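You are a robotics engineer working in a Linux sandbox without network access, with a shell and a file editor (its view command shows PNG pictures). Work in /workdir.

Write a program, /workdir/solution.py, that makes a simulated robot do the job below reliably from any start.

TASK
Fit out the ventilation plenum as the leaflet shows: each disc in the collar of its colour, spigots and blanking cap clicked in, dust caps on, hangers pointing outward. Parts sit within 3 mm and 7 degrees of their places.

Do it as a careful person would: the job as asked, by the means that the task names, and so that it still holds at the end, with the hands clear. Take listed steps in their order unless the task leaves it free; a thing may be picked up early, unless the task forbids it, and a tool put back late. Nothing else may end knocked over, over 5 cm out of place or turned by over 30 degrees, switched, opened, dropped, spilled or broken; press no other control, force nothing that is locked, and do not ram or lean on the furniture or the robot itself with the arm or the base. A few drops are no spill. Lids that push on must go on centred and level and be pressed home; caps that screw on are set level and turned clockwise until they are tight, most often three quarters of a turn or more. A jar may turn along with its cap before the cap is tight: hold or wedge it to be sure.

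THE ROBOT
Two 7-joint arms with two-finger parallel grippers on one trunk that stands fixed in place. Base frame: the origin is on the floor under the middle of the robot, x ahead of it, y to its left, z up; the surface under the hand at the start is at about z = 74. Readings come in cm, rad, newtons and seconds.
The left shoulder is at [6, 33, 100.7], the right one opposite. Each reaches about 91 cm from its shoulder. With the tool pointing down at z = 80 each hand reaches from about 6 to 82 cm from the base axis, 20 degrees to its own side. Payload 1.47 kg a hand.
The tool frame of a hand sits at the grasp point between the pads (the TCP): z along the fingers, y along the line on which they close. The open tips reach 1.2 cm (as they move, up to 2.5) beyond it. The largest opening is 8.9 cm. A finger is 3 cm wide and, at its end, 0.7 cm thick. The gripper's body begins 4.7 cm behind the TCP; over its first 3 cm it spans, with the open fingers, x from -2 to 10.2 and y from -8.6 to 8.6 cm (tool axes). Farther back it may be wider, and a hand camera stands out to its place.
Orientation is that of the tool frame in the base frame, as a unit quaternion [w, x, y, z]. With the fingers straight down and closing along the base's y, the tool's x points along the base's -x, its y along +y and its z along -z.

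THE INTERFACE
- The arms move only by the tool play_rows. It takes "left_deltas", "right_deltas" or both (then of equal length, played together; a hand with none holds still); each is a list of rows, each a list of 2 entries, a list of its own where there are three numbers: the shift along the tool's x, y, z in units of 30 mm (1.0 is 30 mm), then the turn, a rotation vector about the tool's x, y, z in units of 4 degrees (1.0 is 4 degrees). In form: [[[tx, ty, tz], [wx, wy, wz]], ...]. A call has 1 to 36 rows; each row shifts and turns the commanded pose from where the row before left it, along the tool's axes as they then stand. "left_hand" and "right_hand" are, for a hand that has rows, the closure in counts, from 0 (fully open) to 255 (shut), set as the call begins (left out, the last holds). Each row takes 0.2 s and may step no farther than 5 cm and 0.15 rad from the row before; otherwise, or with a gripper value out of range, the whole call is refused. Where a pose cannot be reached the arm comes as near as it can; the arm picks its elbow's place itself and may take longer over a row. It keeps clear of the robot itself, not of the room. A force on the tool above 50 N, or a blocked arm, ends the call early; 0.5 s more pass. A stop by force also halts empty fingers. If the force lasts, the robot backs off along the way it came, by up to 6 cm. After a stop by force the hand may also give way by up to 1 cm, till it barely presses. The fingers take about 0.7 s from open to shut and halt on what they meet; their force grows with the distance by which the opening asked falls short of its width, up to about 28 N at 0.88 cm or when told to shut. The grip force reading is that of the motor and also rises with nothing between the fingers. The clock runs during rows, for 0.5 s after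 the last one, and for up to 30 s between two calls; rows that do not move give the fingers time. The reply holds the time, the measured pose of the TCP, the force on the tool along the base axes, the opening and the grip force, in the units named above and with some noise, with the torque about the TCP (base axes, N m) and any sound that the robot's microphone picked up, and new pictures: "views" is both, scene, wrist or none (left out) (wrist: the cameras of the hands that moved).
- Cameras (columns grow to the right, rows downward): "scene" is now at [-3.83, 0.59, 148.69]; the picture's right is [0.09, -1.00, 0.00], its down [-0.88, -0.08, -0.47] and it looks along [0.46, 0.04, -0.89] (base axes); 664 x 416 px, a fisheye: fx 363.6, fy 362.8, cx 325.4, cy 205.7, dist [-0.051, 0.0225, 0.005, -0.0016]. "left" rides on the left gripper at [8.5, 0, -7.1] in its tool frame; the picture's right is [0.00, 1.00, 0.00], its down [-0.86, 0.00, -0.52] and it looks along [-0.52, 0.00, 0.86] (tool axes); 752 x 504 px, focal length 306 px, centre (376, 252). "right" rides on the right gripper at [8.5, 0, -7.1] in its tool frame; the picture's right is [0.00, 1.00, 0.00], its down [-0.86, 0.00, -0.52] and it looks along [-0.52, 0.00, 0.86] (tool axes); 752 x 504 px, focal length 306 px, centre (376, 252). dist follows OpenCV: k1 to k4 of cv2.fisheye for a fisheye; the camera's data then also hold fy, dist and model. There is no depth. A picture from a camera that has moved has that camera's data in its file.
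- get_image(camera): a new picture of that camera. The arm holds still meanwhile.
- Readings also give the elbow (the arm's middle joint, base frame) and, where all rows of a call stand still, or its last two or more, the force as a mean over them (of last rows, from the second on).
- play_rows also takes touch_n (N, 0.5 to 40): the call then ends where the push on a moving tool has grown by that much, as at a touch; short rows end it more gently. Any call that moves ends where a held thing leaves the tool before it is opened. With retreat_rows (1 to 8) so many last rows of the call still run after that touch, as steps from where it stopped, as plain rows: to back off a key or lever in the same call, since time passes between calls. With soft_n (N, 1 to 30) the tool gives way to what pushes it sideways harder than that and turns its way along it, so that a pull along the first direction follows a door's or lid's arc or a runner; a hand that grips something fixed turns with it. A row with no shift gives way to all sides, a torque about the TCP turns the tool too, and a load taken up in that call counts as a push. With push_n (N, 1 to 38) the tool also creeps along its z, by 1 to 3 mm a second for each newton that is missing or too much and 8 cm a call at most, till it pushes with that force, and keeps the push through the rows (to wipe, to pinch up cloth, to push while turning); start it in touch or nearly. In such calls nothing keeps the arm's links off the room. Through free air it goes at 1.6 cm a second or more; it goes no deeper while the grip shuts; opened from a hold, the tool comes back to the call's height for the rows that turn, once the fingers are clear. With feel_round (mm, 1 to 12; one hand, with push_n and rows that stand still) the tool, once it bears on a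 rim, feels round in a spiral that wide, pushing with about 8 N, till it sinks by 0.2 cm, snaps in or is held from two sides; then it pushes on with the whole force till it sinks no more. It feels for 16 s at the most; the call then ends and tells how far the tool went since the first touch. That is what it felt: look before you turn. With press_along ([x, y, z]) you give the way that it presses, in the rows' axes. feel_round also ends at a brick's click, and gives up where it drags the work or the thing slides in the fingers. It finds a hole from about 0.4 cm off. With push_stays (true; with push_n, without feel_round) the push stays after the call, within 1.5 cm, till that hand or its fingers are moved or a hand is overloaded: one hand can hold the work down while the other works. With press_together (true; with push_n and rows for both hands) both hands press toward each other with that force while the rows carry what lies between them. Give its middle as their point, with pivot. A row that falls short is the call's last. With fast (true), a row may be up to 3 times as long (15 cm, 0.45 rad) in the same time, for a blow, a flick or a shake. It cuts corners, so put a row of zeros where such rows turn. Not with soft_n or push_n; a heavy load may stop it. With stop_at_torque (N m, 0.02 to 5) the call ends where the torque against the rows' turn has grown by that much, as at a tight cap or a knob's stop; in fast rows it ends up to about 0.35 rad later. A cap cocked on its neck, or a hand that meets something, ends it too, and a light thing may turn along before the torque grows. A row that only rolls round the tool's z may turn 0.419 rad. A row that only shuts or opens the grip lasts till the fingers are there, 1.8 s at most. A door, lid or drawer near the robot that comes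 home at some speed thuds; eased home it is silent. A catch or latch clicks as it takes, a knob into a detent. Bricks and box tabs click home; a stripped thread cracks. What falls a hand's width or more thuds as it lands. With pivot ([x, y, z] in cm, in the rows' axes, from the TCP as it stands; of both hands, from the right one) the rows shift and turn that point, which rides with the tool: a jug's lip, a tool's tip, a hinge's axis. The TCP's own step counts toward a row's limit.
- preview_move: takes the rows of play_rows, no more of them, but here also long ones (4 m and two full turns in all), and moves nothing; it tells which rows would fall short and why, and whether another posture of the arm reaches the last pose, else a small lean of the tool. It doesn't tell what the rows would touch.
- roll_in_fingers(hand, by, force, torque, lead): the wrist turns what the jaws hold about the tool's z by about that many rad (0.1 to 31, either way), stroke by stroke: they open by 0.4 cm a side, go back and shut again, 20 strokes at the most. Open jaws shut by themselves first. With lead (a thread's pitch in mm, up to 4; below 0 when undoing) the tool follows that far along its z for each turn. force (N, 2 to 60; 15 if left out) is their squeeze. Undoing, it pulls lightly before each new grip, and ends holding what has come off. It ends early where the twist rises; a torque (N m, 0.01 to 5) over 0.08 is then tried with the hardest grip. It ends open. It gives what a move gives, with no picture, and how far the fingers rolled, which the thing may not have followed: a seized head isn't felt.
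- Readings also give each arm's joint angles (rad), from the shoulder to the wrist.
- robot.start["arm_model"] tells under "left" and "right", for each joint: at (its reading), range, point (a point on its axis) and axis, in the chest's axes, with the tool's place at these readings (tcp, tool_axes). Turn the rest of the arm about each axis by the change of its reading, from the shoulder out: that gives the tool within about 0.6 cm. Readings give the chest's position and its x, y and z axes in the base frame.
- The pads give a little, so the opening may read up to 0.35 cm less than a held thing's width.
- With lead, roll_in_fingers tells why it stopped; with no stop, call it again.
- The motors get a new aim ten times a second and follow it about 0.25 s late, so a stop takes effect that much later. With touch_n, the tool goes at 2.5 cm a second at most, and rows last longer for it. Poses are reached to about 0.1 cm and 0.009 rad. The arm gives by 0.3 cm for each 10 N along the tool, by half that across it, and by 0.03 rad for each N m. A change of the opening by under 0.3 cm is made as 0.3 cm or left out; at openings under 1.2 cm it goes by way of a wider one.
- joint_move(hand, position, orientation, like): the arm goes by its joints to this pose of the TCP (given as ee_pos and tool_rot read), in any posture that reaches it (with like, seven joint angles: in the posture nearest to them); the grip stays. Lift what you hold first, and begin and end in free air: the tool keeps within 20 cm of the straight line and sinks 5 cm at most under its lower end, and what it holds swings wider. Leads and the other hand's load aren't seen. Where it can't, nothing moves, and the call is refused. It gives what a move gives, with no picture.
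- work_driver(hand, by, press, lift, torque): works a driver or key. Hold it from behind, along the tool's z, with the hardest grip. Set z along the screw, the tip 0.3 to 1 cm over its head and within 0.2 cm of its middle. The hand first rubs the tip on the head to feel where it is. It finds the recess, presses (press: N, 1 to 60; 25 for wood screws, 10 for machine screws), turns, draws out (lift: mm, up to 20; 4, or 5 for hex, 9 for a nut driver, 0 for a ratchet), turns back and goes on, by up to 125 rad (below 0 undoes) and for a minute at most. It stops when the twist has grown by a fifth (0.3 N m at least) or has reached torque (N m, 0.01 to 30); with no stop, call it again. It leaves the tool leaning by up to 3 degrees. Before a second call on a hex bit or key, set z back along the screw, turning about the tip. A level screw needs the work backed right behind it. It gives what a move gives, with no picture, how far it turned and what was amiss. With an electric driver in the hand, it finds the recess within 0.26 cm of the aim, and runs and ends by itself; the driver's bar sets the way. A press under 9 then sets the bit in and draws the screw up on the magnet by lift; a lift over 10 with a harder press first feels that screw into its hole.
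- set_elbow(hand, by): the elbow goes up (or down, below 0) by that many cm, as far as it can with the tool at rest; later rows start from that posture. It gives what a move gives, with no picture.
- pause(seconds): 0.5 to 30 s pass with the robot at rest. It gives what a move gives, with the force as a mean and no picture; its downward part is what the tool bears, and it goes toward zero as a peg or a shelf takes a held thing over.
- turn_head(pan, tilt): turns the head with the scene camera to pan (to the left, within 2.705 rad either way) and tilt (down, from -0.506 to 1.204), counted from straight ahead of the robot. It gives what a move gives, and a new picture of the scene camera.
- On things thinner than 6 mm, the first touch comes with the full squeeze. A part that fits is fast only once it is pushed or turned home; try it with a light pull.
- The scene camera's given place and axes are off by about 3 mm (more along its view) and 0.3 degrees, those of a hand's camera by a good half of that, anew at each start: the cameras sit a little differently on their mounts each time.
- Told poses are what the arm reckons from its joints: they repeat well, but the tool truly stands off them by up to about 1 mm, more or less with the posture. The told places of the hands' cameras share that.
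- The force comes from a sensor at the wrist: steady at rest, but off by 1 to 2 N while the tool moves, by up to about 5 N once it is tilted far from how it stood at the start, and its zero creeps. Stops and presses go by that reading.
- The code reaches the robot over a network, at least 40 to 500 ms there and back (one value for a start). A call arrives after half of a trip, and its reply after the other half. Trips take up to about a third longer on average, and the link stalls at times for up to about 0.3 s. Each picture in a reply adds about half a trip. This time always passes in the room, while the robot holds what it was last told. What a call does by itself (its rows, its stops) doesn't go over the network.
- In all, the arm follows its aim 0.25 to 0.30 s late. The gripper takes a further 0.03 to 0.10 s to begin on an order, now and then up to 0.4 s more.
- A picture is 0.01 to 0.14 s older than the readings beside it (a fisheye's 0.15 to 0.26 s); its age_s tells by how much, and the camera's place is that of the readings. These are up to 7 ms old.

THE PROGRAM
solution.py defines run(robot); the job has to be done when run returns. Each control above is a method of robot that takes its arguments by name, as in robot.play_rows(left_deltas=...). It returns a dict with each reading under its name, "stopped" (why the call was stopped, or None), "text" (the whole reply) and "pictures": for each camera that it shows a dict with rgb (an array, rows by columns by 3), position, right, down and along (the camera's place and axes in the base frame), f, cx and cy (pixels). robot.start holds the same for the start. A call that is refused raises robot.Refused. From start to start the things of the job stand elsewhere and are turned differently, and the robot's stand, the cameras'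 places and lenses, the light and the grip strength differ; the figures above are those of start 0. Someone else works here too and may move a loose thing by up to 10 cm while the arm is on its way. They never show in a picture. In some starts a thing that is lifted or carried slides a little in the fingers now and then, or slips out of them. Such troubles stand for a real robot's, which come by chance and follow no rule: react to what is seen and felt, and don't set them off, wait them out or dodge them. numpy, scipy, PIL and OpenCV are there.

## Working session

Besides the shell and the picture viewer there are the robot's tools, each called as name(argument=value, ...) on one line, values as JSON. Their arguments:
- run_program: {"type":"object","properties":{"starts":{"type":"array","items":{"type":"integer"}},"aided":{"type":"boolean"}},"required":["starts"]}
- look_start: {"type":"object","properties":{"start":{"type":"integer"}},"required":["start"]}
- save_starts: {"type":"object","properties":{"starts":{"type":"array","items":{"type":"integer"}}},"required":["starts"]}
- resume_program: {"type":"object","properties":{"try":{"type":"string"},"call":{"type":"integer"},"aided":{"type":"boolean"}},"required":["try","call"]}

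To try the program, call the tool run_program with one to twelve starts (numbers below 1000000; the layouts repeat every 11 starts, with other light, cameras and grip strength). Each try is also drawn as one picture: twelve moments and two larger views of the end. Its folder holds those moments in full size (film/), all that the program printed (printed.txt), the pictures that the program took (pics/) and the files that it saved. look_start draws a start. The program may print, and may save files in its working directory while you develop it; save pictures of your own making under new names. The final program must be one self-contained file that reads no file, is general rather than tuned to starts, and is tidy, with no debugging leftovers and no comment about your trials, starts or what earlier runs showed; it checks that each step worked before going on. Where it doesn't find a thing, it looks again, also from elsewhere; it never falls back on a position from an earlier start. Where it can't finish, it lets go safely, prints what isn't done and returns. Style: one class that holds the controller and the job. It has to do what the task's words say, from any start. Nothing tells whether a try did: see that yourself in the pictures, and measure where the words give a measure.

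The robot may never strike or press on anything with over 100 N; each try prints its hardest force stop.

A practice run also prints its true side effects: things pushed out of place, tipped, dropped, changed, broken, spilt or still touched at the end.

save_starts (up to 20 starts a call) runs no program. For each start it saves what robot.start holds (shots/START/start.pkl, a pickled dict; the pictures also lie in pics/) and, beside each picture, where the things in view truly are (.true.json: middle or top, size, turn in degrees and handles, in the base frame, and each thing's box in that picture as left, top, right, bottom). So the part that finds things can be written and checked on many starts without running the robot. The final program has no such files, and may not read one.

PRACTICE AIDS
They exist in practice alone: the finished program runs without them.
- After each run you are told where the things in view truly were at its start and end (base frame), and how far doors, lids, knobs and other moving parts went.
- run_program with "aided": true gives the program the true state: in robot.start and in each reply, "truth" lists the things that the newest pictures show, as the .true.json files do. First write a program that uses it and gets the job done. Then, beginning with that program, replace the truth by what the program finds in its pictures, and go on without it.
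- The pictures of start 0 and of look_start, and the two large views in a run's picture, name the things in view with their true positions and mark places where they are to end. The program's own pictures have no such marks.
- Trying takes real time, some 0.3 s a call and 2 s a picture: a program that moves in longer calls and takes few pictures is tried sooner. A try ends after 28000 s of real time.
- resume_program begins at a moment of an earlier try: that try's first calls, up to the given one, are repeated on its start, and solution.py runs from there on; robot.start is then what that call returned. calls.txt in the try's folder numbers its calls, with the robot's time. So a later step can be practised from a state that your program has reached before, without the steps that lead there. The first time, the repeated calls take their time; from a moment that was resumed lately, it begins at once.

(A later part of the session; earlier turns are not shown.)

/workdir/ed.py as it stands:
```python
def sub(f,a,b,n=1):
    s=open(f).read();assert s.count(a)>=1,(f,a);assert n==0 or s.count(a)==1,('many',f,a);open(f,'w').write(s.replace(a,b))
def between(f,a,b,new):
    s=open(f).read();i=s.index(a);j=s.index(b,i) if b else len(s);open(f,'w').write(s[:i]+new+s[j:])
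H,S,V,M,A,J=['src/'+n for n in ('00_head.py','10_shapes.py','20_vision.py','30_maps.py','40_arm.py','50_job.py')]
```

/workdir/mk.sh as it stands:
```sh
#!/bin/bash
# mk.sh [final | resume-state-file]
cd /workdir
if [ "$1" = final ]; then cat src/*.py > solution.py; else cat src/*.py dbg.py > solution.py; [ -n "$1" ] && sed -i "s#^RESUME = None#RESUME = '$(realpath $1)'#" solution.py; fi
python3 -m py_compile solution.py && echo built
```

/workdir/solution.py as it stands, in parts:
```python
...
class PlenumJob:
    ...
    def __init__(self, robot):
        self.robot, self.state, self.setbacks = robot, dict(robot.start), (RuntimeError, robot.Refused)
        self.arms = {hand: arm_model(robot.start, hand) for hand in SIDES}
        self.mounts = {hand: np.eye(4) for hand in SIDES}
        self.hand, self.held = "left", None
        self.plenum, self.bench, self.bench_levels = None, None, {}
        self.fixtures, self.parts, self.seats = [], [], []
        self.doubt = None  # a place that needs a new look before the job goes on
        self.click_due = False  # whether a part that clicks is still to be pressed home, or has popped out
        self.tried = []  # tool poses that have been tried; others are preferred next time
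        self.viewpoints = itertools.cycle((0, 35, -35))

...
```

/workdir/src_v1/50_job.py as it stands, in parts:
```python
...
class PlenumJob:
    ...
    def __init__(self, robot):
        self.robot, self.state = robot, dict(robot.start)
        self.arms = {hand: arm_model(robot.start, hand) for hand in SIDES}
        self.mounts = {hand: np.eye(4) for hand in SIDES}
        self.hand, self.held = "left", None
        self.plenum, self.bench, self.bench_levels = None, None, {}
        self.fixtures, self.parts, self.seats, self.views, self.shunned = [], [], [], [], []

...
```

```bash
cd /workdir && cat > e12.py <<'E'
from ed import *
sub(J, '''        self.robot, self.state, self.setbacks = robot, dict(robot.start), (RuntimeError, robot.Refused)
''', '''        self.robot, self.state = robot, dict(robot.start)
        self.setbacks = (RuntimeError, ValueError, robot.Refused)
''')
E
python3 e12.py && ./mk.sh final && python3 - <<'E'
import ast,re,collections
s=open('/workdir/solution.py').read();t=ast.parse(s)
names=[n.name for n in ast.walk(t) if isinstance(n,(ast.FunctionDef,ast.ClassDef))]
for n in t.body:
    if isinstance(n,ast.Assign):
        names+=[x.id for x in ast.walk(n.targets[0]) if isinstance(x,ast.Name)]
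print('unused:',[n for n in names if len(re.findall(r'\b'+n+r'\b',s))<2])
for f in ast.walk(t):
    if isinstance(f,ast.FunctionDef):
        used={x.id for x in ast.walk(f) if isinstance(x,ast.Name) and isinstance(x.ctx,ast.Load)}
        st={x.id for x in ast.walk(f) if isinstance(x,ast.Name) and isinstance(x.ctx,ast.Store)}|{a.arg for a in f.args.args}
        if st-used-{'_','self'}: print(f.name,st-used-{'_','self'})
print(max(map(len,s.splitlines())),len(s.splitlines()),re.findall(r'truth|open\(|pickle|TODO',s))
E
python3 -m pyflakes solution.py 2>&1 | head; md5sum solution.py; cp -r src src_v7
```

```text
built
unused: ['__init__']
120 1639 []
python3.13: No module named pyflakes
c495f7c4dc8390a0a1725f93745d1ce4  solution.py
```

run_program(starts=[20,21,22,26,29])

```text
start 20: the program ran to its end; ended at 622 s after 334 calls; force stops 1, the hardest at 55 N; side effects: none; picture: runs/022_start20/film.png
truly, at the start (base frame, cm): green restrictor disc middle [77.7, -27.1, 75.1], turned -142.0 degrees; red dust cap middle [41.0, 21.2, 75.6], turned 98.0 degrees; blue restrictor disc middle [53.8, 30.0, 75.1], turned -89.0 degrees; red dust cap middle [44.5, -23.0, 75.6], turned -149.0 degrees; yellow restrictor disc middle [60.2, 43.2, 75.1], turned 11.0 degrees; red dust cap middle [55.2, 62.3, 75.6], turned -139.0 degrees; purple restrictor disc middle [75.2, 49.6, 75.1], turned -38.0 degrees; red dust cap middle [66.3, 51.2, 75.6], turned 11.0 degrees; orange restrictor disc middle [41.6, -1.2, 75.1], turned -118.0 degrees; red dust cap middle [58.5, -26.9, 75.6], turned 65.0 degrees; hanger bracket middle [42.4, -12.9, 74.2], turned 55.0 degrees; hanger bracket middle [72.7, 7.9, 74.2], turned 104.0 degrees; duct spigot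 middle [73.3, 38.8, 76.7], turned -95.0 degrees; black blanking cap middle [45.3, 46.1, 75.6], turned -66.0 degrees; duct spigot middle [73.7, 19.4, 76.7], turned 36.0 degrees; duct spigot middle [64.7, 30.0, 76.7], turned 69.0 degrees
truly, at the end (base frame, cm): red dust cap middle [53.8, 17.5, 87.8], turned 90.0 degrees; red dust cap middle [53.8, 0.6, 87.8], turned -90.0 degrees; red dust cap middle [62.1, 17.5, 87.8], turned 90.0 degrees; red dust cap middle [53.8, 9.0, 87.8], turned -90.0 degrees; red dust cap middle [62.1, 0.6, 87.8], turned 90.0 degrees; hanger bracket middle [57.6, -6.5, 81.2], turned -90.0 degrees; hanger bracket middle [57.6, 24.5, 81.2], turned 90.0 degrees; duct spigot middle [53.7, 9.0, 84.6], turned -56.0 degrees; black blanking cap middle [62.0, 9.0, 83.5], turned -90.0 degrees; duct spigot middle [62.0, 17.5, 84.6], turned 64.0 degrees; duct spigot middle [53.7, 0.5, 84.6], turned -20.0 degrees; duct spigot middle [53.7, 17.5, 84.6], turned 174.0 degrees; duct spigot middle [62.0, 0.5, 84.6], turned 177.0 degrees
hanger: something is in the fingers' way
The plenum is fitted out.

start 21: the program ran to its end; ended at 635 s after 339 calls; force stops 0; side effects: none; picture: runs/022_start21/film.png
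truly, at the start (base frame, cm): green restrictor disc middle [48.2, -32.5, 75.1], turned -134.0 degrees; red dust cap middle [58.3, -48.5, 75.6], turned -24.0 degrees; red dust cap middle [67.4, -45.0, 75.6], turned 105.0 degrees; yellow restrictor disc middle [55.8, 32.6, 75.1], turned -12.0 degrees; red dust cap middle [65.7, 50.3, 75.6], turned -131.0 degrees; purple restrictor disc middle [47.6, 22.7, 75.1], turned -85.0 degrees; red dust cap middle [75.8, 22.4, 75.6], turned 97.0 degrees; orange restrictor disc middle [48.8, -44.9, 75.1], turned -5.0 degrees; red dust cap middle [60.9, -31.7, 75.6], turned 60.0 degrees; hanger bracket middle [66.5, -22.6, 75.7], turned 2.0 degrees; hanger bracket middle [76.0, -30.2, 75.7], turned 173.0 degrees; duct spigot middle [64.7, 31.7, 76.7], turned 5.0 degrees; black blanking cap middle [81.9, 47.2, 75.6], turned -137.0 degrees; duct spigot middle [51.5, 43.3, 76.7], turned -113.0 degrees; duct spigot middle [56.9, 19.0, 76.7], turned 126.0 degrees; duct spigot middle [48.3, -22.9, 76.7], turned 134.0 degrees
truly, at the end (base frame, cm): red dust cap middle [67.1, -9.5, 87.8], turned 90.0 degrees; red dust cap middle [58.8, -9.5, 87.8], turned 90.0 degrees; red dust cap middle [58.8, 7.5, 87.8], turned 90.0 degrees; red dust cap middle [67.1, 7.6, 87.8], turned 90.0 degrees; red dust cap middle [58.8, -0.9, 87.8], turned 90.0 degrees; hanger bracket middle [62.6, 14.5, 81.2], turned 90.0 degrees; hanger bracket middle [62.6, -16.5, 81.2], turned -90.0 degrees; duct spigot middle [58.8, -1.0, 84.6], turned 50.0 degrees; black blanking cap middle [67.1, -1.0, 83.5], turned 90.0 degrees; duct spigot middle [58.7, 7.5, 84.6], turned -140.0 degrees; duct spigot middle [67.0, 7.5, 84.6], turned -127.0 degrees; duct spigot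 middle [58.8, -9.5, 84.6], turned -167.0 degrees; duct spigot middle [67.1, -9.5, 84.6], turned 86.0 degrees
hanger: something is in the fingers' way
disc: the part left the fingers
disc: stopped in row 3 (right hand): the held thing left the tool; the commanded pose is now the measured one
The plenum is fitted out.

start 22: the program ran to its end; ended at 1052 s after 467 calls; force stops 2, the hardest at 56 N; side effects: vp spigot4 is still touched; picture: runs/022_start22/film.png
truly, at the start (base frame, cm): green restrictor disc middle [40.9, -5.2, 75.1], turned -78.0 degrees; red dust cap middle [31.7, -7.2, 75.6], turned 161.0 degrees; blue restrictor disc middle [23.7, 16.4, 75.1], turned 45.0 degrees; red dust cap middle [47.5, -29.0, 75.6], turned -21.0 degrees; yellow restrictor disc middle [57.7, 14.7, 75.1], turned -1.0 degrees; red dust cap middle [32.5, 50.8, 75.6], turned -40.0 degrees; purple restrictor disc middle [67.6, 52.6, 75.1], turned -26.0 degrees; red dust cap middle [47.8, 60.8, 75.6], turned -32.0 degrees; orange restrictor disc middle [58.0, -28.5, 75.1], turned 143.0 degrees; red dust cap middle [28.1, 3.9, 75.6], turned 5.0 degrees; hanger bracket middle [66.6, -22.2, 74.2], turned -66.0 degrees; hanger bracket middle [58.6, 4.4, 74.2], turned 86.0 degrees; duct spigot middle [65.2, 41.2, 76.7], turned 56.0 degrees; black blanking cap middle [47.4, 46.0, 75.6], turned -10.0 degrees; duct spigot middle [59.0, 27.3, 76.7], turned 5.0 degrees; duct spigot middle [48.4, 35.0, 76.7], turned -93.0 degrees
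truly, at the end (base frame, cm): red dust cap middle [31.7, -7.2, 75.6], turned 161.0 degrees; red dust cap middle [47.5, -29.0, 75.6], turned -21.0 degrees; red dust cap middle [32.5, 50.8, 75.6], turned -40.0 degrees; red dust cap middle [47.8, 60.8, 75.6], turned -32.0 degrees; orange restrictor disc middle [38.7, 5.6, 82.6], turned -153.0 degrees; red dust cap middle [28.1, 3.9, 75.6], turned 5.0 degrees; hanger bracket middle [42.6, -1.5, 81.2], turned -90.0 degrees; hanger bracket middle [42.6, 29.5, 81.2], turned 90.0 degrees; duct spigot middle [47.0, 22.5, 84.6], turned -49.0 degrees; black blanking cap middle [47.0, 14.0, 83.5], turned -90.0 degrees; duct spigot middle [38.8, 14.0, 84.6], turned -69.0 degrees; duct spigot middle [38.8, 22.5, 84.6], turned -124.0 degrees; duct spigot middle [19.2, -21.2, 74.9], turned -117.0 degrees; duct spigot middle [47.1, 5.5, 84.6], turned 176.0 degrees
hanger: something is in the fingers' way
spigot: something is in the fingers' way
spigot: the part left the fingers
spigot: the arm falls short
spigot: the arm falls short
spigot: the arm falls short
spigot: the arm falls short
spigot: the arm falls short
spigot: the arm falls short
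spigot: the part left the fingers
spigot: the fingers missed the part
spigot: the fingers missed the part
Not finished, as a spigot is nowhere to be seen. Not fitted: red dust cap, red dust cap, red dust cap, red dust cap, grey spigot, red dust cap.

start 26: the program ran to its end; ended at 536 s after 304 calls; force stops 0; side effects: none; picture: runs/022_start26/film.png
truly, at the start (base frame, cm): green restrictor disc middle [32.7, -8.5, 75.1], turned -67.0 degrees; red dust cap middle [29.8, 6.6, 75.6], turned -136.0 degrees; blue restrictor disc middle [63.8, 20.3, 75.1], turned -116.0 degrees; red dust cap middle [44.4, -16.5, 75.6], turned 161.0 degrees; yellow restrictor disc middle [55.9, 29.4, 75.1], turned -88.0 degrees; red dust cap middle [41.3, 29.3, 75.6], turned -105.0 degrees; purple restrictor disc middle [71.1, 39.8, 75.1], turned -153.0 degrees; red dust cap middle [49.3, 48.9, 75.6], turned -20.0 degrees; orange restrictor disc middle [64.6, 11.4, 75.1], turned -164.0 degrees; red dust cap middle [35.3, -33.1, 75.6], turned -5.0 degrees; hanger bracket middle [67.2, -27.6, 74.2], turned 127.0 degrees; hanger bracket middle [36.1, -22.7, 74.2], turned 80.0 degrees; duct spigot middle [44.9, 39.2, 76.7], turned 47.0 degrees; black blanking cap middle [35.5, 57.3, 75.6], turned -95.0 degrees; duct spigot middle [34.5, 44.0, 76.7], turned 179.0 degrees; duct spigot middle [31.5, 17.8, 76.7], turned 50.0 degrees
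truly, at the end (base frame, cm): red dust cap middle [52.1, 17.5, 87.8], turned 90.0 degrees; red dust cap middle [43.8, 9.1, 87.8], turned -90.0 degrees; red dust cap middle [43.8, 17.5, 87.8], turned 90.0 degrees; red dust cap middle [52.1, 0.5, 87.8], turned -90.0 degrees; red dust cap middle [43.8, 0.6, 87.8], turned 90.0 degrees; hanger bracket middle [47.5, -6.4, 81.2], turned -90.0 degrees; hanger bracket middle [47.5, 24.5, 81.2], turned 90.0 degrees; duct spigot middle [43.7, 0.5, 84.6], turned 85.0 degrees; black blanking cap middle [52.0, 9.0, 83.5], turned 90.0 degrees; duct spigot middle [43.7, 17.5, 84.6], turned -151.0 degrees; duct spigot middle [52.0, 0.5, 84.6], turned 31.0 degrees; duct spigot middle [43.7, 9.0, 84.6], turned 165.0 degrees; duct spigot middle [52.0, 17.5, 84.6], turned 131.0 degrees
blanking cap: the part left the fingers
The plenum is fitted out.

start 29: the program ran to its end; ended at 607 s after 312 calls; force stops 0; side effects: none; picture: runs/022_start29/film.png
truly, at the start (base frame, cm): green restrictor disc middle [63.1, -34.7, 75.1], turned -121.0 degrees; red dust cap middle [43.7, -29.6, 75.6], turned 92.0 degrees; blue restrictor disc middle [27.4, 25.9, 75.1], turned 13.0 degrees; red dust cap middle [26.6, -10.0, 75.6], turned 15.0 degrees; yellow restrictor disc middle [59.9, 16.0, 75.1], turned 18.0 degrees; red dust cap middle [27.8, -0.5, 75.6], turned 53.0 degrees; purple restrictor disc middle [39.3, 54.7, 75.1], turned -42.0 degrees; red dust cap middle [37.1, 34.8, 75.6], turned 39.0 degrees; orange restrictor disc middle [27.6, -19.7, 75.1], turned -23.0 degrees; red dust cap middle [30.7, -30.5, 75.6], turned -30.0 degrees; hanger bracket middle [36.9, -16.8, 74.2], turned 65.0 degrees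; hanger bracket middle [58.1, 0.8, 74.2], turned 164.0 degrees; duct spigot middle [59.6, 32.4, 76.7], turned 179.0 degrees; black blanking cap middle [26.6, 51.0, 75.6], turned -46.0 degrees; duct spigot middle [51.7, 55.6, 76.7], turned -8.0 degrees; duct spigot middle [28.6, 10.4, 76.7], turned 32.0 degrees
truly, at the end (base frame, cm): red dust cap middle [38.8, 4.1, 87.8], turned 90.0 degrees; red dust cap middle [47.1, 12.5, 87.8], turned -90.0 degrees; red dust cap middle [47.1, -4.5, 87.8], turned 90.0 degrees; red dust cap middle [38.8, 12.5, 87.8], turned -90.0 degrees; red dust cap middle [38.8, -4.5, 87.8], turned 90.0 degrees; hanger bracket middle [42.6, -11.5, 81.2], turned -90.0 degrees; hanger bracket middle [42.6, 19.5, 81.2], turned 90.0 degrees; duct spigot middle [47.0, 12.5, 84.6], turned 116.0 degrees; black blanking cap middle [47.0, 4.0, 83.5], turned -90.0 degrees; duct spigot middle [38.7, 12.5, 84.6], turned 6.0 degrees; duct spigot middle [47.1, -4.5, 84.6], turned -102.0 degrees; duct spigot middle [38.7, 4.0, 84.6], turned 159.0 degrees; duct spigot middle [38.8, -4.5, 84.6], turned 4.0 degrees
disc: the part left the fingers
The plenum is fitted out.
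```

View /workdir/runs/022_start22/film.png

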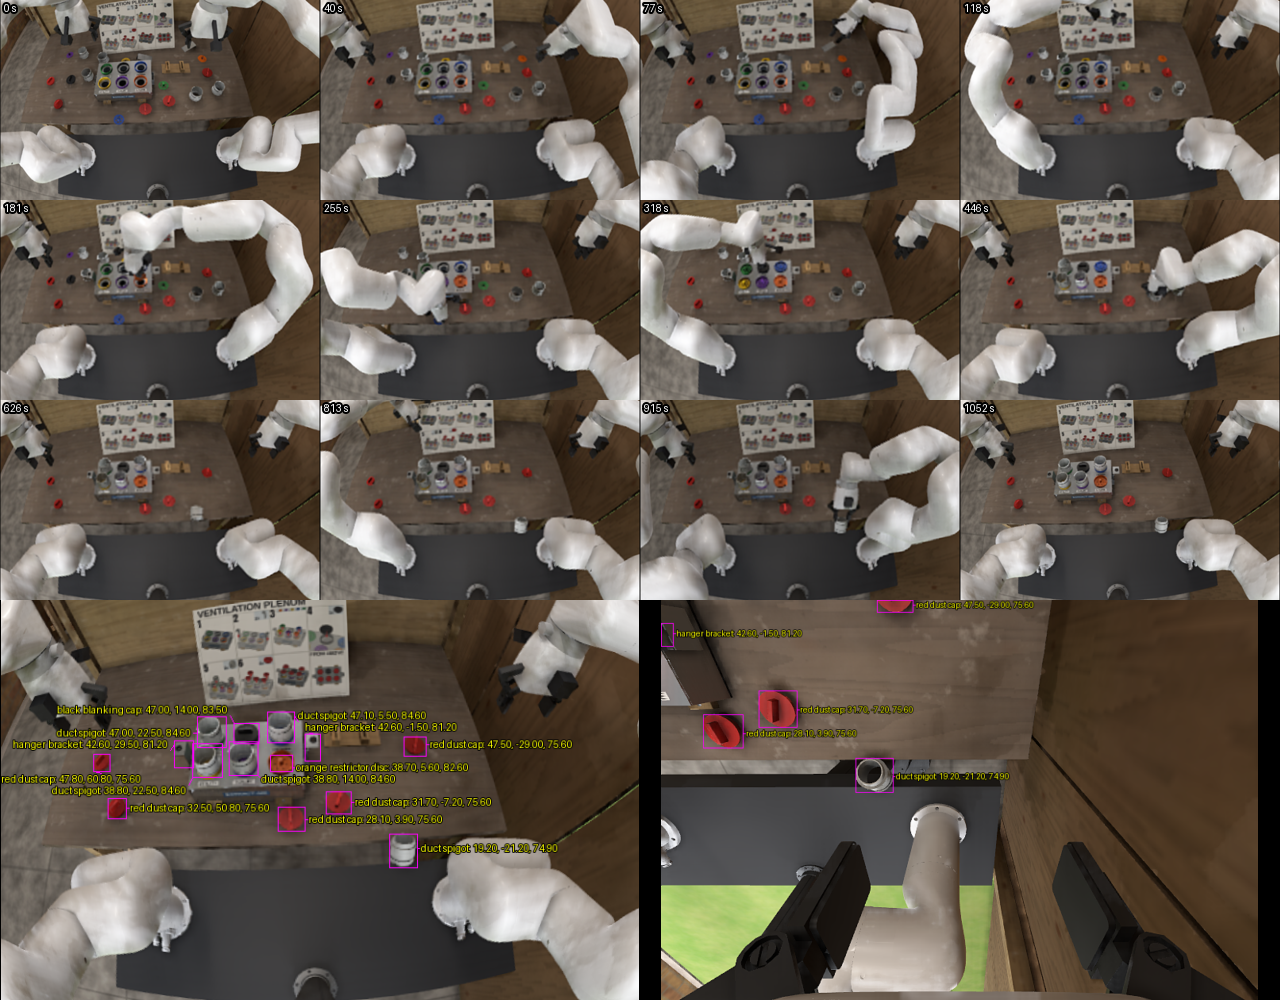

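```bash
cd /workdir; ls runs/022_start22 runs/022_start22/film; ls runs/022_start22/pics | grep png | tr '\n' ' '; sed -n 215,470p runs/022_start22/calls.txt | awk '{printf "%s %s %s | ", $1,$2,substr($4,1,4)}'; cat runs/022_start22/pics/$(ls runs/022_start22/pics | grep json | tail -1)
```

```text
runs/022_start22:
calls.txt
film
film.png
pics
printed.txt
solution.py

runs/022_start22/film:
00_0s.png
01_40s.png
02_77s.png
03_118s.png
04_181s.png
05_255s.png
06_318s.png
07_446s.png
08_626s.png
09_813s.png
10_915s.png
11_1052s.png
000_left.png 000_right.png 000_scene.png 005_left.png 007_left.png 009_left.png 015_right.png 017_right.png 020_right.png 022_right.png 026_right.png 029_right.png 032_left.png 036_left.png 039_left.png 043_right.png 050_right.png 058_right.png 063_left.png 069_left.png 072_left.png 074_left.png 077_left.png 083_left.png 091_left.png 094_right.png 101_right.png 108_right.png 111_left.png 117_left.png 125_left.png 127_left.png 133_left.png 141_left.png 143_left.png 149_left.png 156_left.png 158_left.png 164_left.png 170_left.png 172_left.png 178_left.png 185_left.png 187_left.png 192_left.png 194_left.png 197_left.png 200_left.png 205_left.png 212_left.png 214_left.png 219_left.png 227_left.png 229_left.png 235_left.png 242_left.png 245_right.png 253_right.png 255_right.png 257_right.png 259_right.png 265_right.png 271_right.png 278_left.png 286_right.png 288_right.png 290_right.png 297_left.png 304_right.png 306_right.png 308_right.png 315_left.png 323_right.png 325_right.png 328_right.png 334_left.png 342_right.png 344_right.png 346_right.png 352_left.png 361_right.png 363_right.png 365_right.png 371_left.png 379_right.png 381_right.png 383_right.png 385_right.png 393_right.png 395_right.png 397_right.png 399_right.png 401_right.png 403_right.png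 405_right.png 409_left.png 412_left.png 414_left.png 416_left.png 418_left.png 421_left.png 423_left.png 425_left.png 428_right.png 430_right.png 432_right.png 434_right.png 437_right.png 439_right.png 441_right.png 443_right.png 446_left.png 448_left.png 450_left.png 452_left.png 455_right.png 463_right.png 465_right.png 467_right.png 469_right.png 471_right.png 473_right.png 475_right.png 478_left.png 480_left.png 482_left.png 484_left.png 487_left.png 489_left.png 491_left.png 493_left.png 497_right.png 499_right.png 501_right.png 503_right.png 507_right.png 515_right.png 517_right.png 519_right.png 215 454.9 get_ | 216 457.2 play | 217 457.5 get_ | 218 459.8 play | 219 460.1 get_ | 220 466.6 play | 221 467.0 get_ | 222 468.7 play | 223 472.0 play | 224 473.8 play | 225 478.6 play | 226 478.9 get_ | 227 481.5 play | 228 484.1 play | 229 486.1 play | 230 488.2 play | 231 489.9 play | 232 490.2 get_ | 233 493.9 play | 234 497.7 play | 235 499.2 play | 236 500.7 play | 237 502.1 play | 238 502.4 get_ | 239 504.2 play | 240 505.7 play | 241 507.2 play | 242 508.8 play | 243 511.7 play | 244 513.8 join | 245 515.9 play | 246 516.2 get_ | 247 518.5 play | 248 518.9 get_ | 249 521.1 play | 250 521.5 get_ | 251 528.8 play | 252 532.5 play | 253 534.0 play | 254 535.5 play | 255 537.0 play | 256 537.3 get_ | 257 539.1 play | 258 540.6 play | 259 542.0 play | 260 543.5 play | 261 547.4 play | 262 549.3 play | 263 549.6 get_ | 264 551.9 play | 265 552.2 get_ | 266 554.6 play | 267 554.9 get_ | 268 562.8 play | 269 567.5 play | 270 569.1 play | 271 571.4 play | 272 573.6 play | 273 574.0 get_ | 274 576.6 play | 275 578.2 play | 276 579.7 play | 277 581.9 play | 278 584.8 play | 279 587.1 join | 280 589.6 play | 281 589.9 get_ | 282 592.2 play | 283 592.5 get_ | 284 594.8 play |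 285 595.1 get_ | 286 604.8 play | 287 609.5 play | 288 610.9 play | 289 612.4 play | 290 613.9 play | 291 614.2 get_ | 292 616.0 play | 293 618.3 play | 294 620.1 play | 295 621.7 play | 296 625.6 play | 297 627.7 play | 298 628.0 get_ | 299 630.3 play | 300 630.6 get_ | 301 632.9 play | 302 633.2 get_ | 303 643.9 play | 304 648.6 play | 305 650.9 play | 306 652.5 play | 307 654.0 play | 308 654.3 get_ | 309 656.1 play | 310 657.6 play | 311 659.0 play | 312 660.5 play | 313 663.4 play | 314 665.6 join | 315 667.5 play | 316 667.8 get_ | 317 670.1 play | 318 670.4 get_ | 319 672.7 play | 320 673.0 get_ | 321 683.3 play | 322 687.3 play | 323 688.7 play | 324 690.2 play | 325 691.7 play | 326 692.0 get_ | 327 693.9 play | 328 695.3 play | 329 697.0 play | 330 698.4 play | 331 702.3 play | 332 704.8 play | 333 705.1 get_ | 334 707.4 play | 335 707.7 get_ | 336 710.0 play | 337 710.3 get_ | 338 721.0 play | 339 721.3 get_ | 340 723.4 play | 341 726.7 play | 342 728.5 play | 343 730.6 play | 344 732.1 play | 345 736.5 play | 346 736.9 get_ | 347 739.1 play | 348 739.5 get_ | 349 741.8 play | 350 742.1 get_ | 351 751.2 play | 352 751.6 get_ | 353 753.9 play | 354 754.2 get_ | 355 756.5 play | 356 756.8 get_ | 357 759.4 play | 358 759.8 get_ | 359 762.2 play | 360 764.3 join | 361 766.6 play | 362 766.9 get_ | 363 769.5 play | 364 769.9 get_ | 365 772.1 play | 366 772.5 get_ | 367 775.1 play | 368 775.4 get_ | 369 809.6 play | 370 810.0 get_ | 371 812.6 play | 372 813.0 get_ | 373 816.0 play | 374 816.4 get_ | 375 819.4 play | 376 819.7 get_ | 377 822.4 play | 378 825.5 play | 379 825.8 get_ | 380 829.1 play | 381 829.4 get_ | 382 832.5 play | 383 832.8 get_ | 384 836.1 play | 385 836.4 get_ | 386 868.8 play | 387 869.1 get_ | 388 871.8 play | 389 872.1 get_ | 390 875.2 play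 | 391 875.5 get_ | 392 878.5 play | 393 878.9 get_ | 394 880.9 play | 395 882.8 play | 396 883.2 get_ | 397 886.2 play | 398 886.5 get_ | 399 889.6 play | 400 889.9 get_ | 401 892.4 play | 402 892.7 get_ | 403 905.0 play | 404 907.5 play | 405 907.8 get_ | 406 909.9 play | 407 913.1 play | 408 915.1 play | 409 916.4 play | 410 918.0 play | 411 920.7 play | 412 921.0 get_ | 413 923.3 play | 414 923.6 get_ | 415 926.0 play | 416 926.4 get_ | 417 929.5 play | 418 929.8 get_ | 419 932.3 play | 420 932.6 get_ | 421 935.7 play | 422 936.0 get_ | 423 938.6 play | 424 938.9 get_ | 425 941.6 play | 426 944.2 play | 427 944.6 get_ | 428 947.1 play | 429 947.4 get_ | 430 949.7 play | 431 950.0 get_ | 432 952.3 play | 433 952.6 get_ | 434 985.6 play | 435 986.0 get_ | 436 989.2 play | 437 989.6 get_ | 438 991.9 play | 439 992.2 get_ | 440 994.7 play | 441 995.0 get_ | 442 997.2 play | 443 999.0 join | 444 1002.2 play | 445 1002.6 get_ | 446 1005.1 play | 447 1005.4 get_ | 448 1008.5 play | 449 1008.8 get_ | 450 1011.9 play | 451 1012.2 get_ | 452 1024.5 play | 453 1026.4 join | 454 1029.3 play | 455 1029.6 get_ | 456 1031.6 play | 457 1034.9 play | 458 1037.3 play | 459 1038.7 play | 460 1040.2 play | 461 1042.7 play | 462 1043.0 get_ | 463 1045.3 play | 464 1045.6 get_ | 465 1047.9 play | 466 1048.2 get_ | 467 1052.0 play | {"position": [13.19, -14.93, 108.53], "right": [0.598, 0.8015, -0.0027], "down": [0.7702, -0.5737, 0.2788], "along": [0.2218, -0.1688, -0.9603], "f": 305.8, "cx": 376.0, "cy": 252.0, "age_s": 0.044}
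```

```bash
cd /workdir; ls; md5sum solution.py; wc -l src/*; ls runs | tail -20; ls runs/022_start22; cat runs/022_start22/printed.txt
```

```text
__pycache__
base.py
bench.py
c0.pkl
c1.pkl
cal0.pkl
cal0L.npy
dbg.py
dv.py
e1.py
e10.py
e11.py
e12.py
e2.py
e3.py
e4.py
e5.py
e6.py
e7.py
e8.py
e9.py
ed.py
exp.py
exp_chaos.py
exp_drop.py
fall.py
held.py
kin.py
lib.py
mg.py
mk.sh
mont.py
new.txt
o0.txt
o1.txt
old.txt
old_0.txt
old_1.txt
pics
runb.sh
runs
shots
sm.py
solution.py
src
src_old
src_v1
src_v2
src_v3
src_v4
src_v5
src_v6
src_v7
start0
t1.py
t10.py
t11.py
t12.py
t13.py
t14.py
t2.py
t3.py
t4.py
t5.py
t6.py
t7.py
t8.py
t9.py
tplan.py
ttumble.py
u1.py
u10.py
u11.py
u12.py
u13.py
u14.py
u15.py
u16.py
u17.py
u18.py
u19.py
u2.py
u20.py
u21.py
u22.py
u23.py
u24.py
u3.py
u4.py
u5.py
u6.py
u7.py
u8.py
u9.py
v
v.png
v0.png
v1.png
w0.pkl
w1.pkl
w10.pkl
w2.pkl
w3.pkl
w4.pkl
w5.pkl
w6.pkl
w7.pkl
w8.pkl
w9.pkl
c495f7c4dc8390a0a1725f93745d1ce4  solution.py
  100 src/00_head.py
  273 src/10_shapes.py
  272 src/20_vision.py
  207 src/30_maps.py
  100 src/40_arm.py
  687 src/50_job.py
 1639 total
016_start6
017_start7
018_start3
018_start4
018_start6
019_start11
019_start15
019_start18
020_start12
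020_start13
020_start14
020_start16
020_start17
020_start19
021_start12
022_start20
022_start21
022_start22
022_start26
022_start29
calls.txt
film
film.png
pics
printed.txt
solution.py
hanger: something is in the fingers' way
spigot: something is in the fingers' way
spigot: the part left the fingers
spigot: the arm falls short
spigot: the arm falls short
spigot: the arm falls short
spigot: the arm falls short
spigot: the arm falls short
spigot: the arm falls short
spigot: the part left the fingers
spigot: the fingers missed the part
spigot: the fingers missed the part
Not finished, as a spigot is nowhere to be seen. Not fitted: red dust cap, red dust cap, red dust cap, red dust cap, grey spigot, red dust cap.
```

```bash
cd /workdir; cat src/00_head* src/40_arm*
```

```text
"""Fit out the ventilation plenum in the leaflet's order: hangers, discs, blanking cap, spigots, dust caps.

Parts are found by colour and measured by fitting their outlines to the hand cameras' pictures.
Grasps are planned against a height map of the bench and the arms' kinematics.
Lengths are in cm, forces in N and angles in degrees; joint angles and rotation vectors are in rad.
"""
import itertools
import math
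import re
from functools import lru_cache
from types import SimpleNamespace as Record

import cv2
import numpy as np

cv2.setNumThreads(1)


# ---------------------------------------------------------------- poses (4 x 4 matrices)

UP = np.array([0.0, 0.0, 1.0])


def pose(position=(0, 0, 0), turn=(0, 0, 0)):
    """Pose from a position and either a rotation vector or a rotation matrix."""
    turn = np.asarray(turn, float)
    T = np.eye(4)
    T[:3, :3] = turn if turn.ndim == 2 else cv2.Rodrigues(turn)[0]
    T[:3, 3] = position
    return T


def spin(axis, degrees):
    return pose(turn=np.eye(3)["xyz".index(axis)] * math.radians(degrees))


def inverse(T):
    return pose(-T[:3, 3] @ T[:3, :3], T[:3, :3].T)


def apply(T, points):
    """Points moved by a pose, or by each of a stack of poses."""
    points = np.asarray(points, float)
    if T.ndim == 2:
        return points @ T[:3, :3].T + T[:3, 3]
    return points @ T[:, :3, :3].transpose(0, 2, 1) + T[:, None, :3, 3]


def lifted(T, height):
    return pose(UP * height) @ T


def turn_of(T):
    return cv2.Rodrigues(np.ascontiguousarray(T[:3, :3]))[0].ravel()


def from_quaternion(position, quaternion):
    axis = np.array(quaternion[1:], float)
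    return pose(position, 2 * math.atan2(np.linalg.norm(axis), quaternion[0]) * unit(axis))


def quaternion_of(T):
    half = np.linalg.norm(turn_of(T)) / 2
    return [math.cos(half), *(math.sin(half) * unit(turn_of(T))).tolist()]


def turn_between(A, B):
    return math.degrees(np.linalg.norm(turn_of(inverse(A) @ B)))


def tilt_of(T):
    return math.degrees(math.acos(np.clip(T[2, 2], -1, 1)))


def gap(A, B):
    """Level distance between the origins of two poses."""
    return float(np.linalg.norm(A[:2, 3] - B[:2, 3]))


def stepped(T, step, frame):
    """The pose shifted by step[:3] and turned by step[3:], both in the given frame."""
    return frame @ pose(step[:3], step[3:]) @ inverse(frame) @ T


def unit(vectors):
    return vectors / np.maximum(np.linalg.norm(vectors, axis=-1, keepdims=True), 1e-9)


def grid(*axes):
    return np.stack(np.meshgrid(*axes, indexing="ij"), -1).reshape(-1, len(axes)).astype(float)


def span(limit, step):
    """Evenly spaced values from -limit to limit."""
    return np.linspace(-limit, limit, 2 * round(limit / step) + 1)


def circle(radius, count, height=0.0):
    angles = np.arange(count) * 2 * np.pi / count
    return np.column_stack([radius * np.cos(angles), radius * np.sin(angles), np.full(count, height)])


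# ---------------------------------------------------------------- the arms

SIDES = {"left": 1, "right": -1}


def arm_model(start, hand):
    """An arm's joints and tool in the base frame, as they stand at the joint angles of the start."""
    model, chest = start["arm_model"][hand], pose(start["chest position"], np.transpose(start["chest axes"]))
    points, axes = apply(chest, model["point"]), unit(np.array(model["axis"]) @ chest[:3, :3].T)
    twists = np.zeros((7, 4, 4))
    twists[:, :3, :3], twists[:, :3, 3] = np.cross(np.eye(3), axes[:, None]), np.cross(points, axes)
    tool = chest @ pose(model["tcp"], turn_of(np.transpose(model["tool_axes"])))
    return Record(at=np.array(model["at"]), points=points, axes=axes, twists=twists, tool=tool,
                  roll_sense=np.sign(axes[6] @ tool[:3, 2]))


def postures(arm, tools):
    """Joint angles with the elbow up for a stack of tool poses, and how far each pose is missed."""
    used = [0, 1, 3, 4, 5]
    angles = np.tile([0, 0.2, 0, 1.7, 0, 1.2, 0], (len(tools), 1))
    wrist = tools[:, :3, 3] - 20 * tools[:, :3, 2] - arm.points[0]
    angles[:, 0] = arm.axes[0, 2] * np.arctan2(wrist[:, 1], wrist[:, 0])
    for _ in range(10):
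        links = [np.tile(np.eye(4), (len(tools), 1, 1))]
        for twist, change in zip(arm.twists, (angles - arm.at).T[..., None, None]):
            links.append(links[-1] @ (np.eye(4) + np.sin(change) * twist + (1 - np.cos(change)) * (twist @ twist)))
        reached = links[7] @ arm.tool
        axes = np.stack([links[joint][:, :3, :3] @ arm.axes[joint] for joint in used], 1)
        levers = reached[:, None, :3, 3] - np.hstack([apply(links[joint], arm.points[[joint]]) for joint in used])
        J = np.concatenate([np.cross(axes, levers), 20 * np.cross(axes, reached[:, None, :3, 2])], 2)
        miss = np.hstack([(tools - reached)[:, :3, 3], 20 * (tools - reached)[:, :3, 2]])
        steps = np.linalg.solve(J @ J.transpose(0, 2, 1) + np.eye(5), J @ miss[..., None])
        angles[:, used] += steps[..., 0].clip(-0.5, 0.5)
        angles[:, 3] = angles[:, 3].clip(min=0.45)
    sine, cosine = ((tools[:, :3, 0] * reached[:, :3, axis]).sum(1) for axis in (1, 0))
    angles[:, 6] = arm.roll_sense * np.arctan2(sine, cosine)
    return angles, np.linalg.norm(miss, axis=1)


def strain(arm, tools):
    """How awkward each tool pose is for an arm; infinite where it is out of reach."""
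    angles, miss = postures(arm, tools)
    _, shoulder, _, elbow, twist, wrist, roll = angles.T
    reached = ((miss < 0.1) & (shoulder > -1.1) & (elbow > 0.55) & (elbow < 2.95)
               & (np.abs(twist) < 1.3) & (wrist > 0.3) & (np.abs(roll) < 2.85))
    return np.where(reached, (roll / 2.6) ** 4 + (twist / 1.3) ** 4 + ((elbow - 1.8) / 1.2) ** 4, np.inf)


def within_reach(arm, tools):
    """The poses, each drawn toward the shoulder as far as the arm needs to reach it."""
    tools, far = tools.copy(), np.arange(len(tools))
    for _ in range(30):
        far = far[postures(arm, tools[far])[0][:, 3] < 0.52]
        if not len(far):
            break
        tools[far, :2, 3] += 0.4 * unit(arm.points[0, :2] - tools[far, :2, 3])
    return tools


def forearm_room(arm, heights, tools):
    """For each pose, how far the underside of the forearm, from the wrist on, stands over a height map."""
    wrists = apply(tools, [(0, 0, -26)])
    sections = wrists + unit(arm.points[0] - wrists) * [[6], [15]]
    points = sections[:, :, None] + circle(5, 6, -9.5)
    return (points[..., 2] - lookup(heights, cells_of(points))).min((1, 2))


def way_between(A, B, roll=0.0, count=90):
    """Poses along the straight line from A to B, with the wrist rolling by so many rad on the way."""
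    swing = turn_of(B @ pose(turn=-roll * UP) @ inverse(A))
    way = np.array([pose(turn=share * swing) @ A @ pose(turn=share * roll * UP) for share in np.linspace(0, 1, count)])
    way[:, :3, 3] = np.linspace(A[:3, 3], B[:3, 3], count)
    return way


def arched(way, levels):
    """A way raised, in one gentle arch, to at least these heights of the tool."""
    apart = np.linalg.norm(way[:, None, :2, 3] - way[:, :2, 3], axis=2)
    levels = (np.maximum(levels, way[:, 2, 3]) - 0.6 * apart).max(1)
    way = way.copy()
    way[:, 2, 3] = np.minimum(np.maximum.accumulate(levels), np.maximum.accumulate(levels[::-1])[::-1])
    return way


def eased(way, pace):
    """The poses of a way at which fast rows end, so that the tool starts and stops gently."""
    shifts = np.linalg.norm(np.diff(way[:, :3, 3], axis=0), axis=1)
    turns = np.linalg.norm(np.diff(way[:, :3, :3], axis=0), axis=(1, 2)) / math.sqrt(2)
    done = np.r_[0, np.cumsum(np.maximum(shifts / 6, turns / 0.24)) / pace]
    if done[-1] < 0.003:
        return []
    shares = np.linspace(0, 1, math.ceil(done[-1] + 0.8) + 1)[1:]
    return list(way[np.searchsorted(done, (3 - 2 * shares) * shares ** 2 * done[-1] - 1e-9)])


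def rows_along(way):
    steps = [inverse(A) @ B for A, B in zip(way, way[1:])]
    return [[(step[:3, 3] / 3).tolist(), (np.degrees(turn_of(step)) / 4).tolist()] for step in steps]
```

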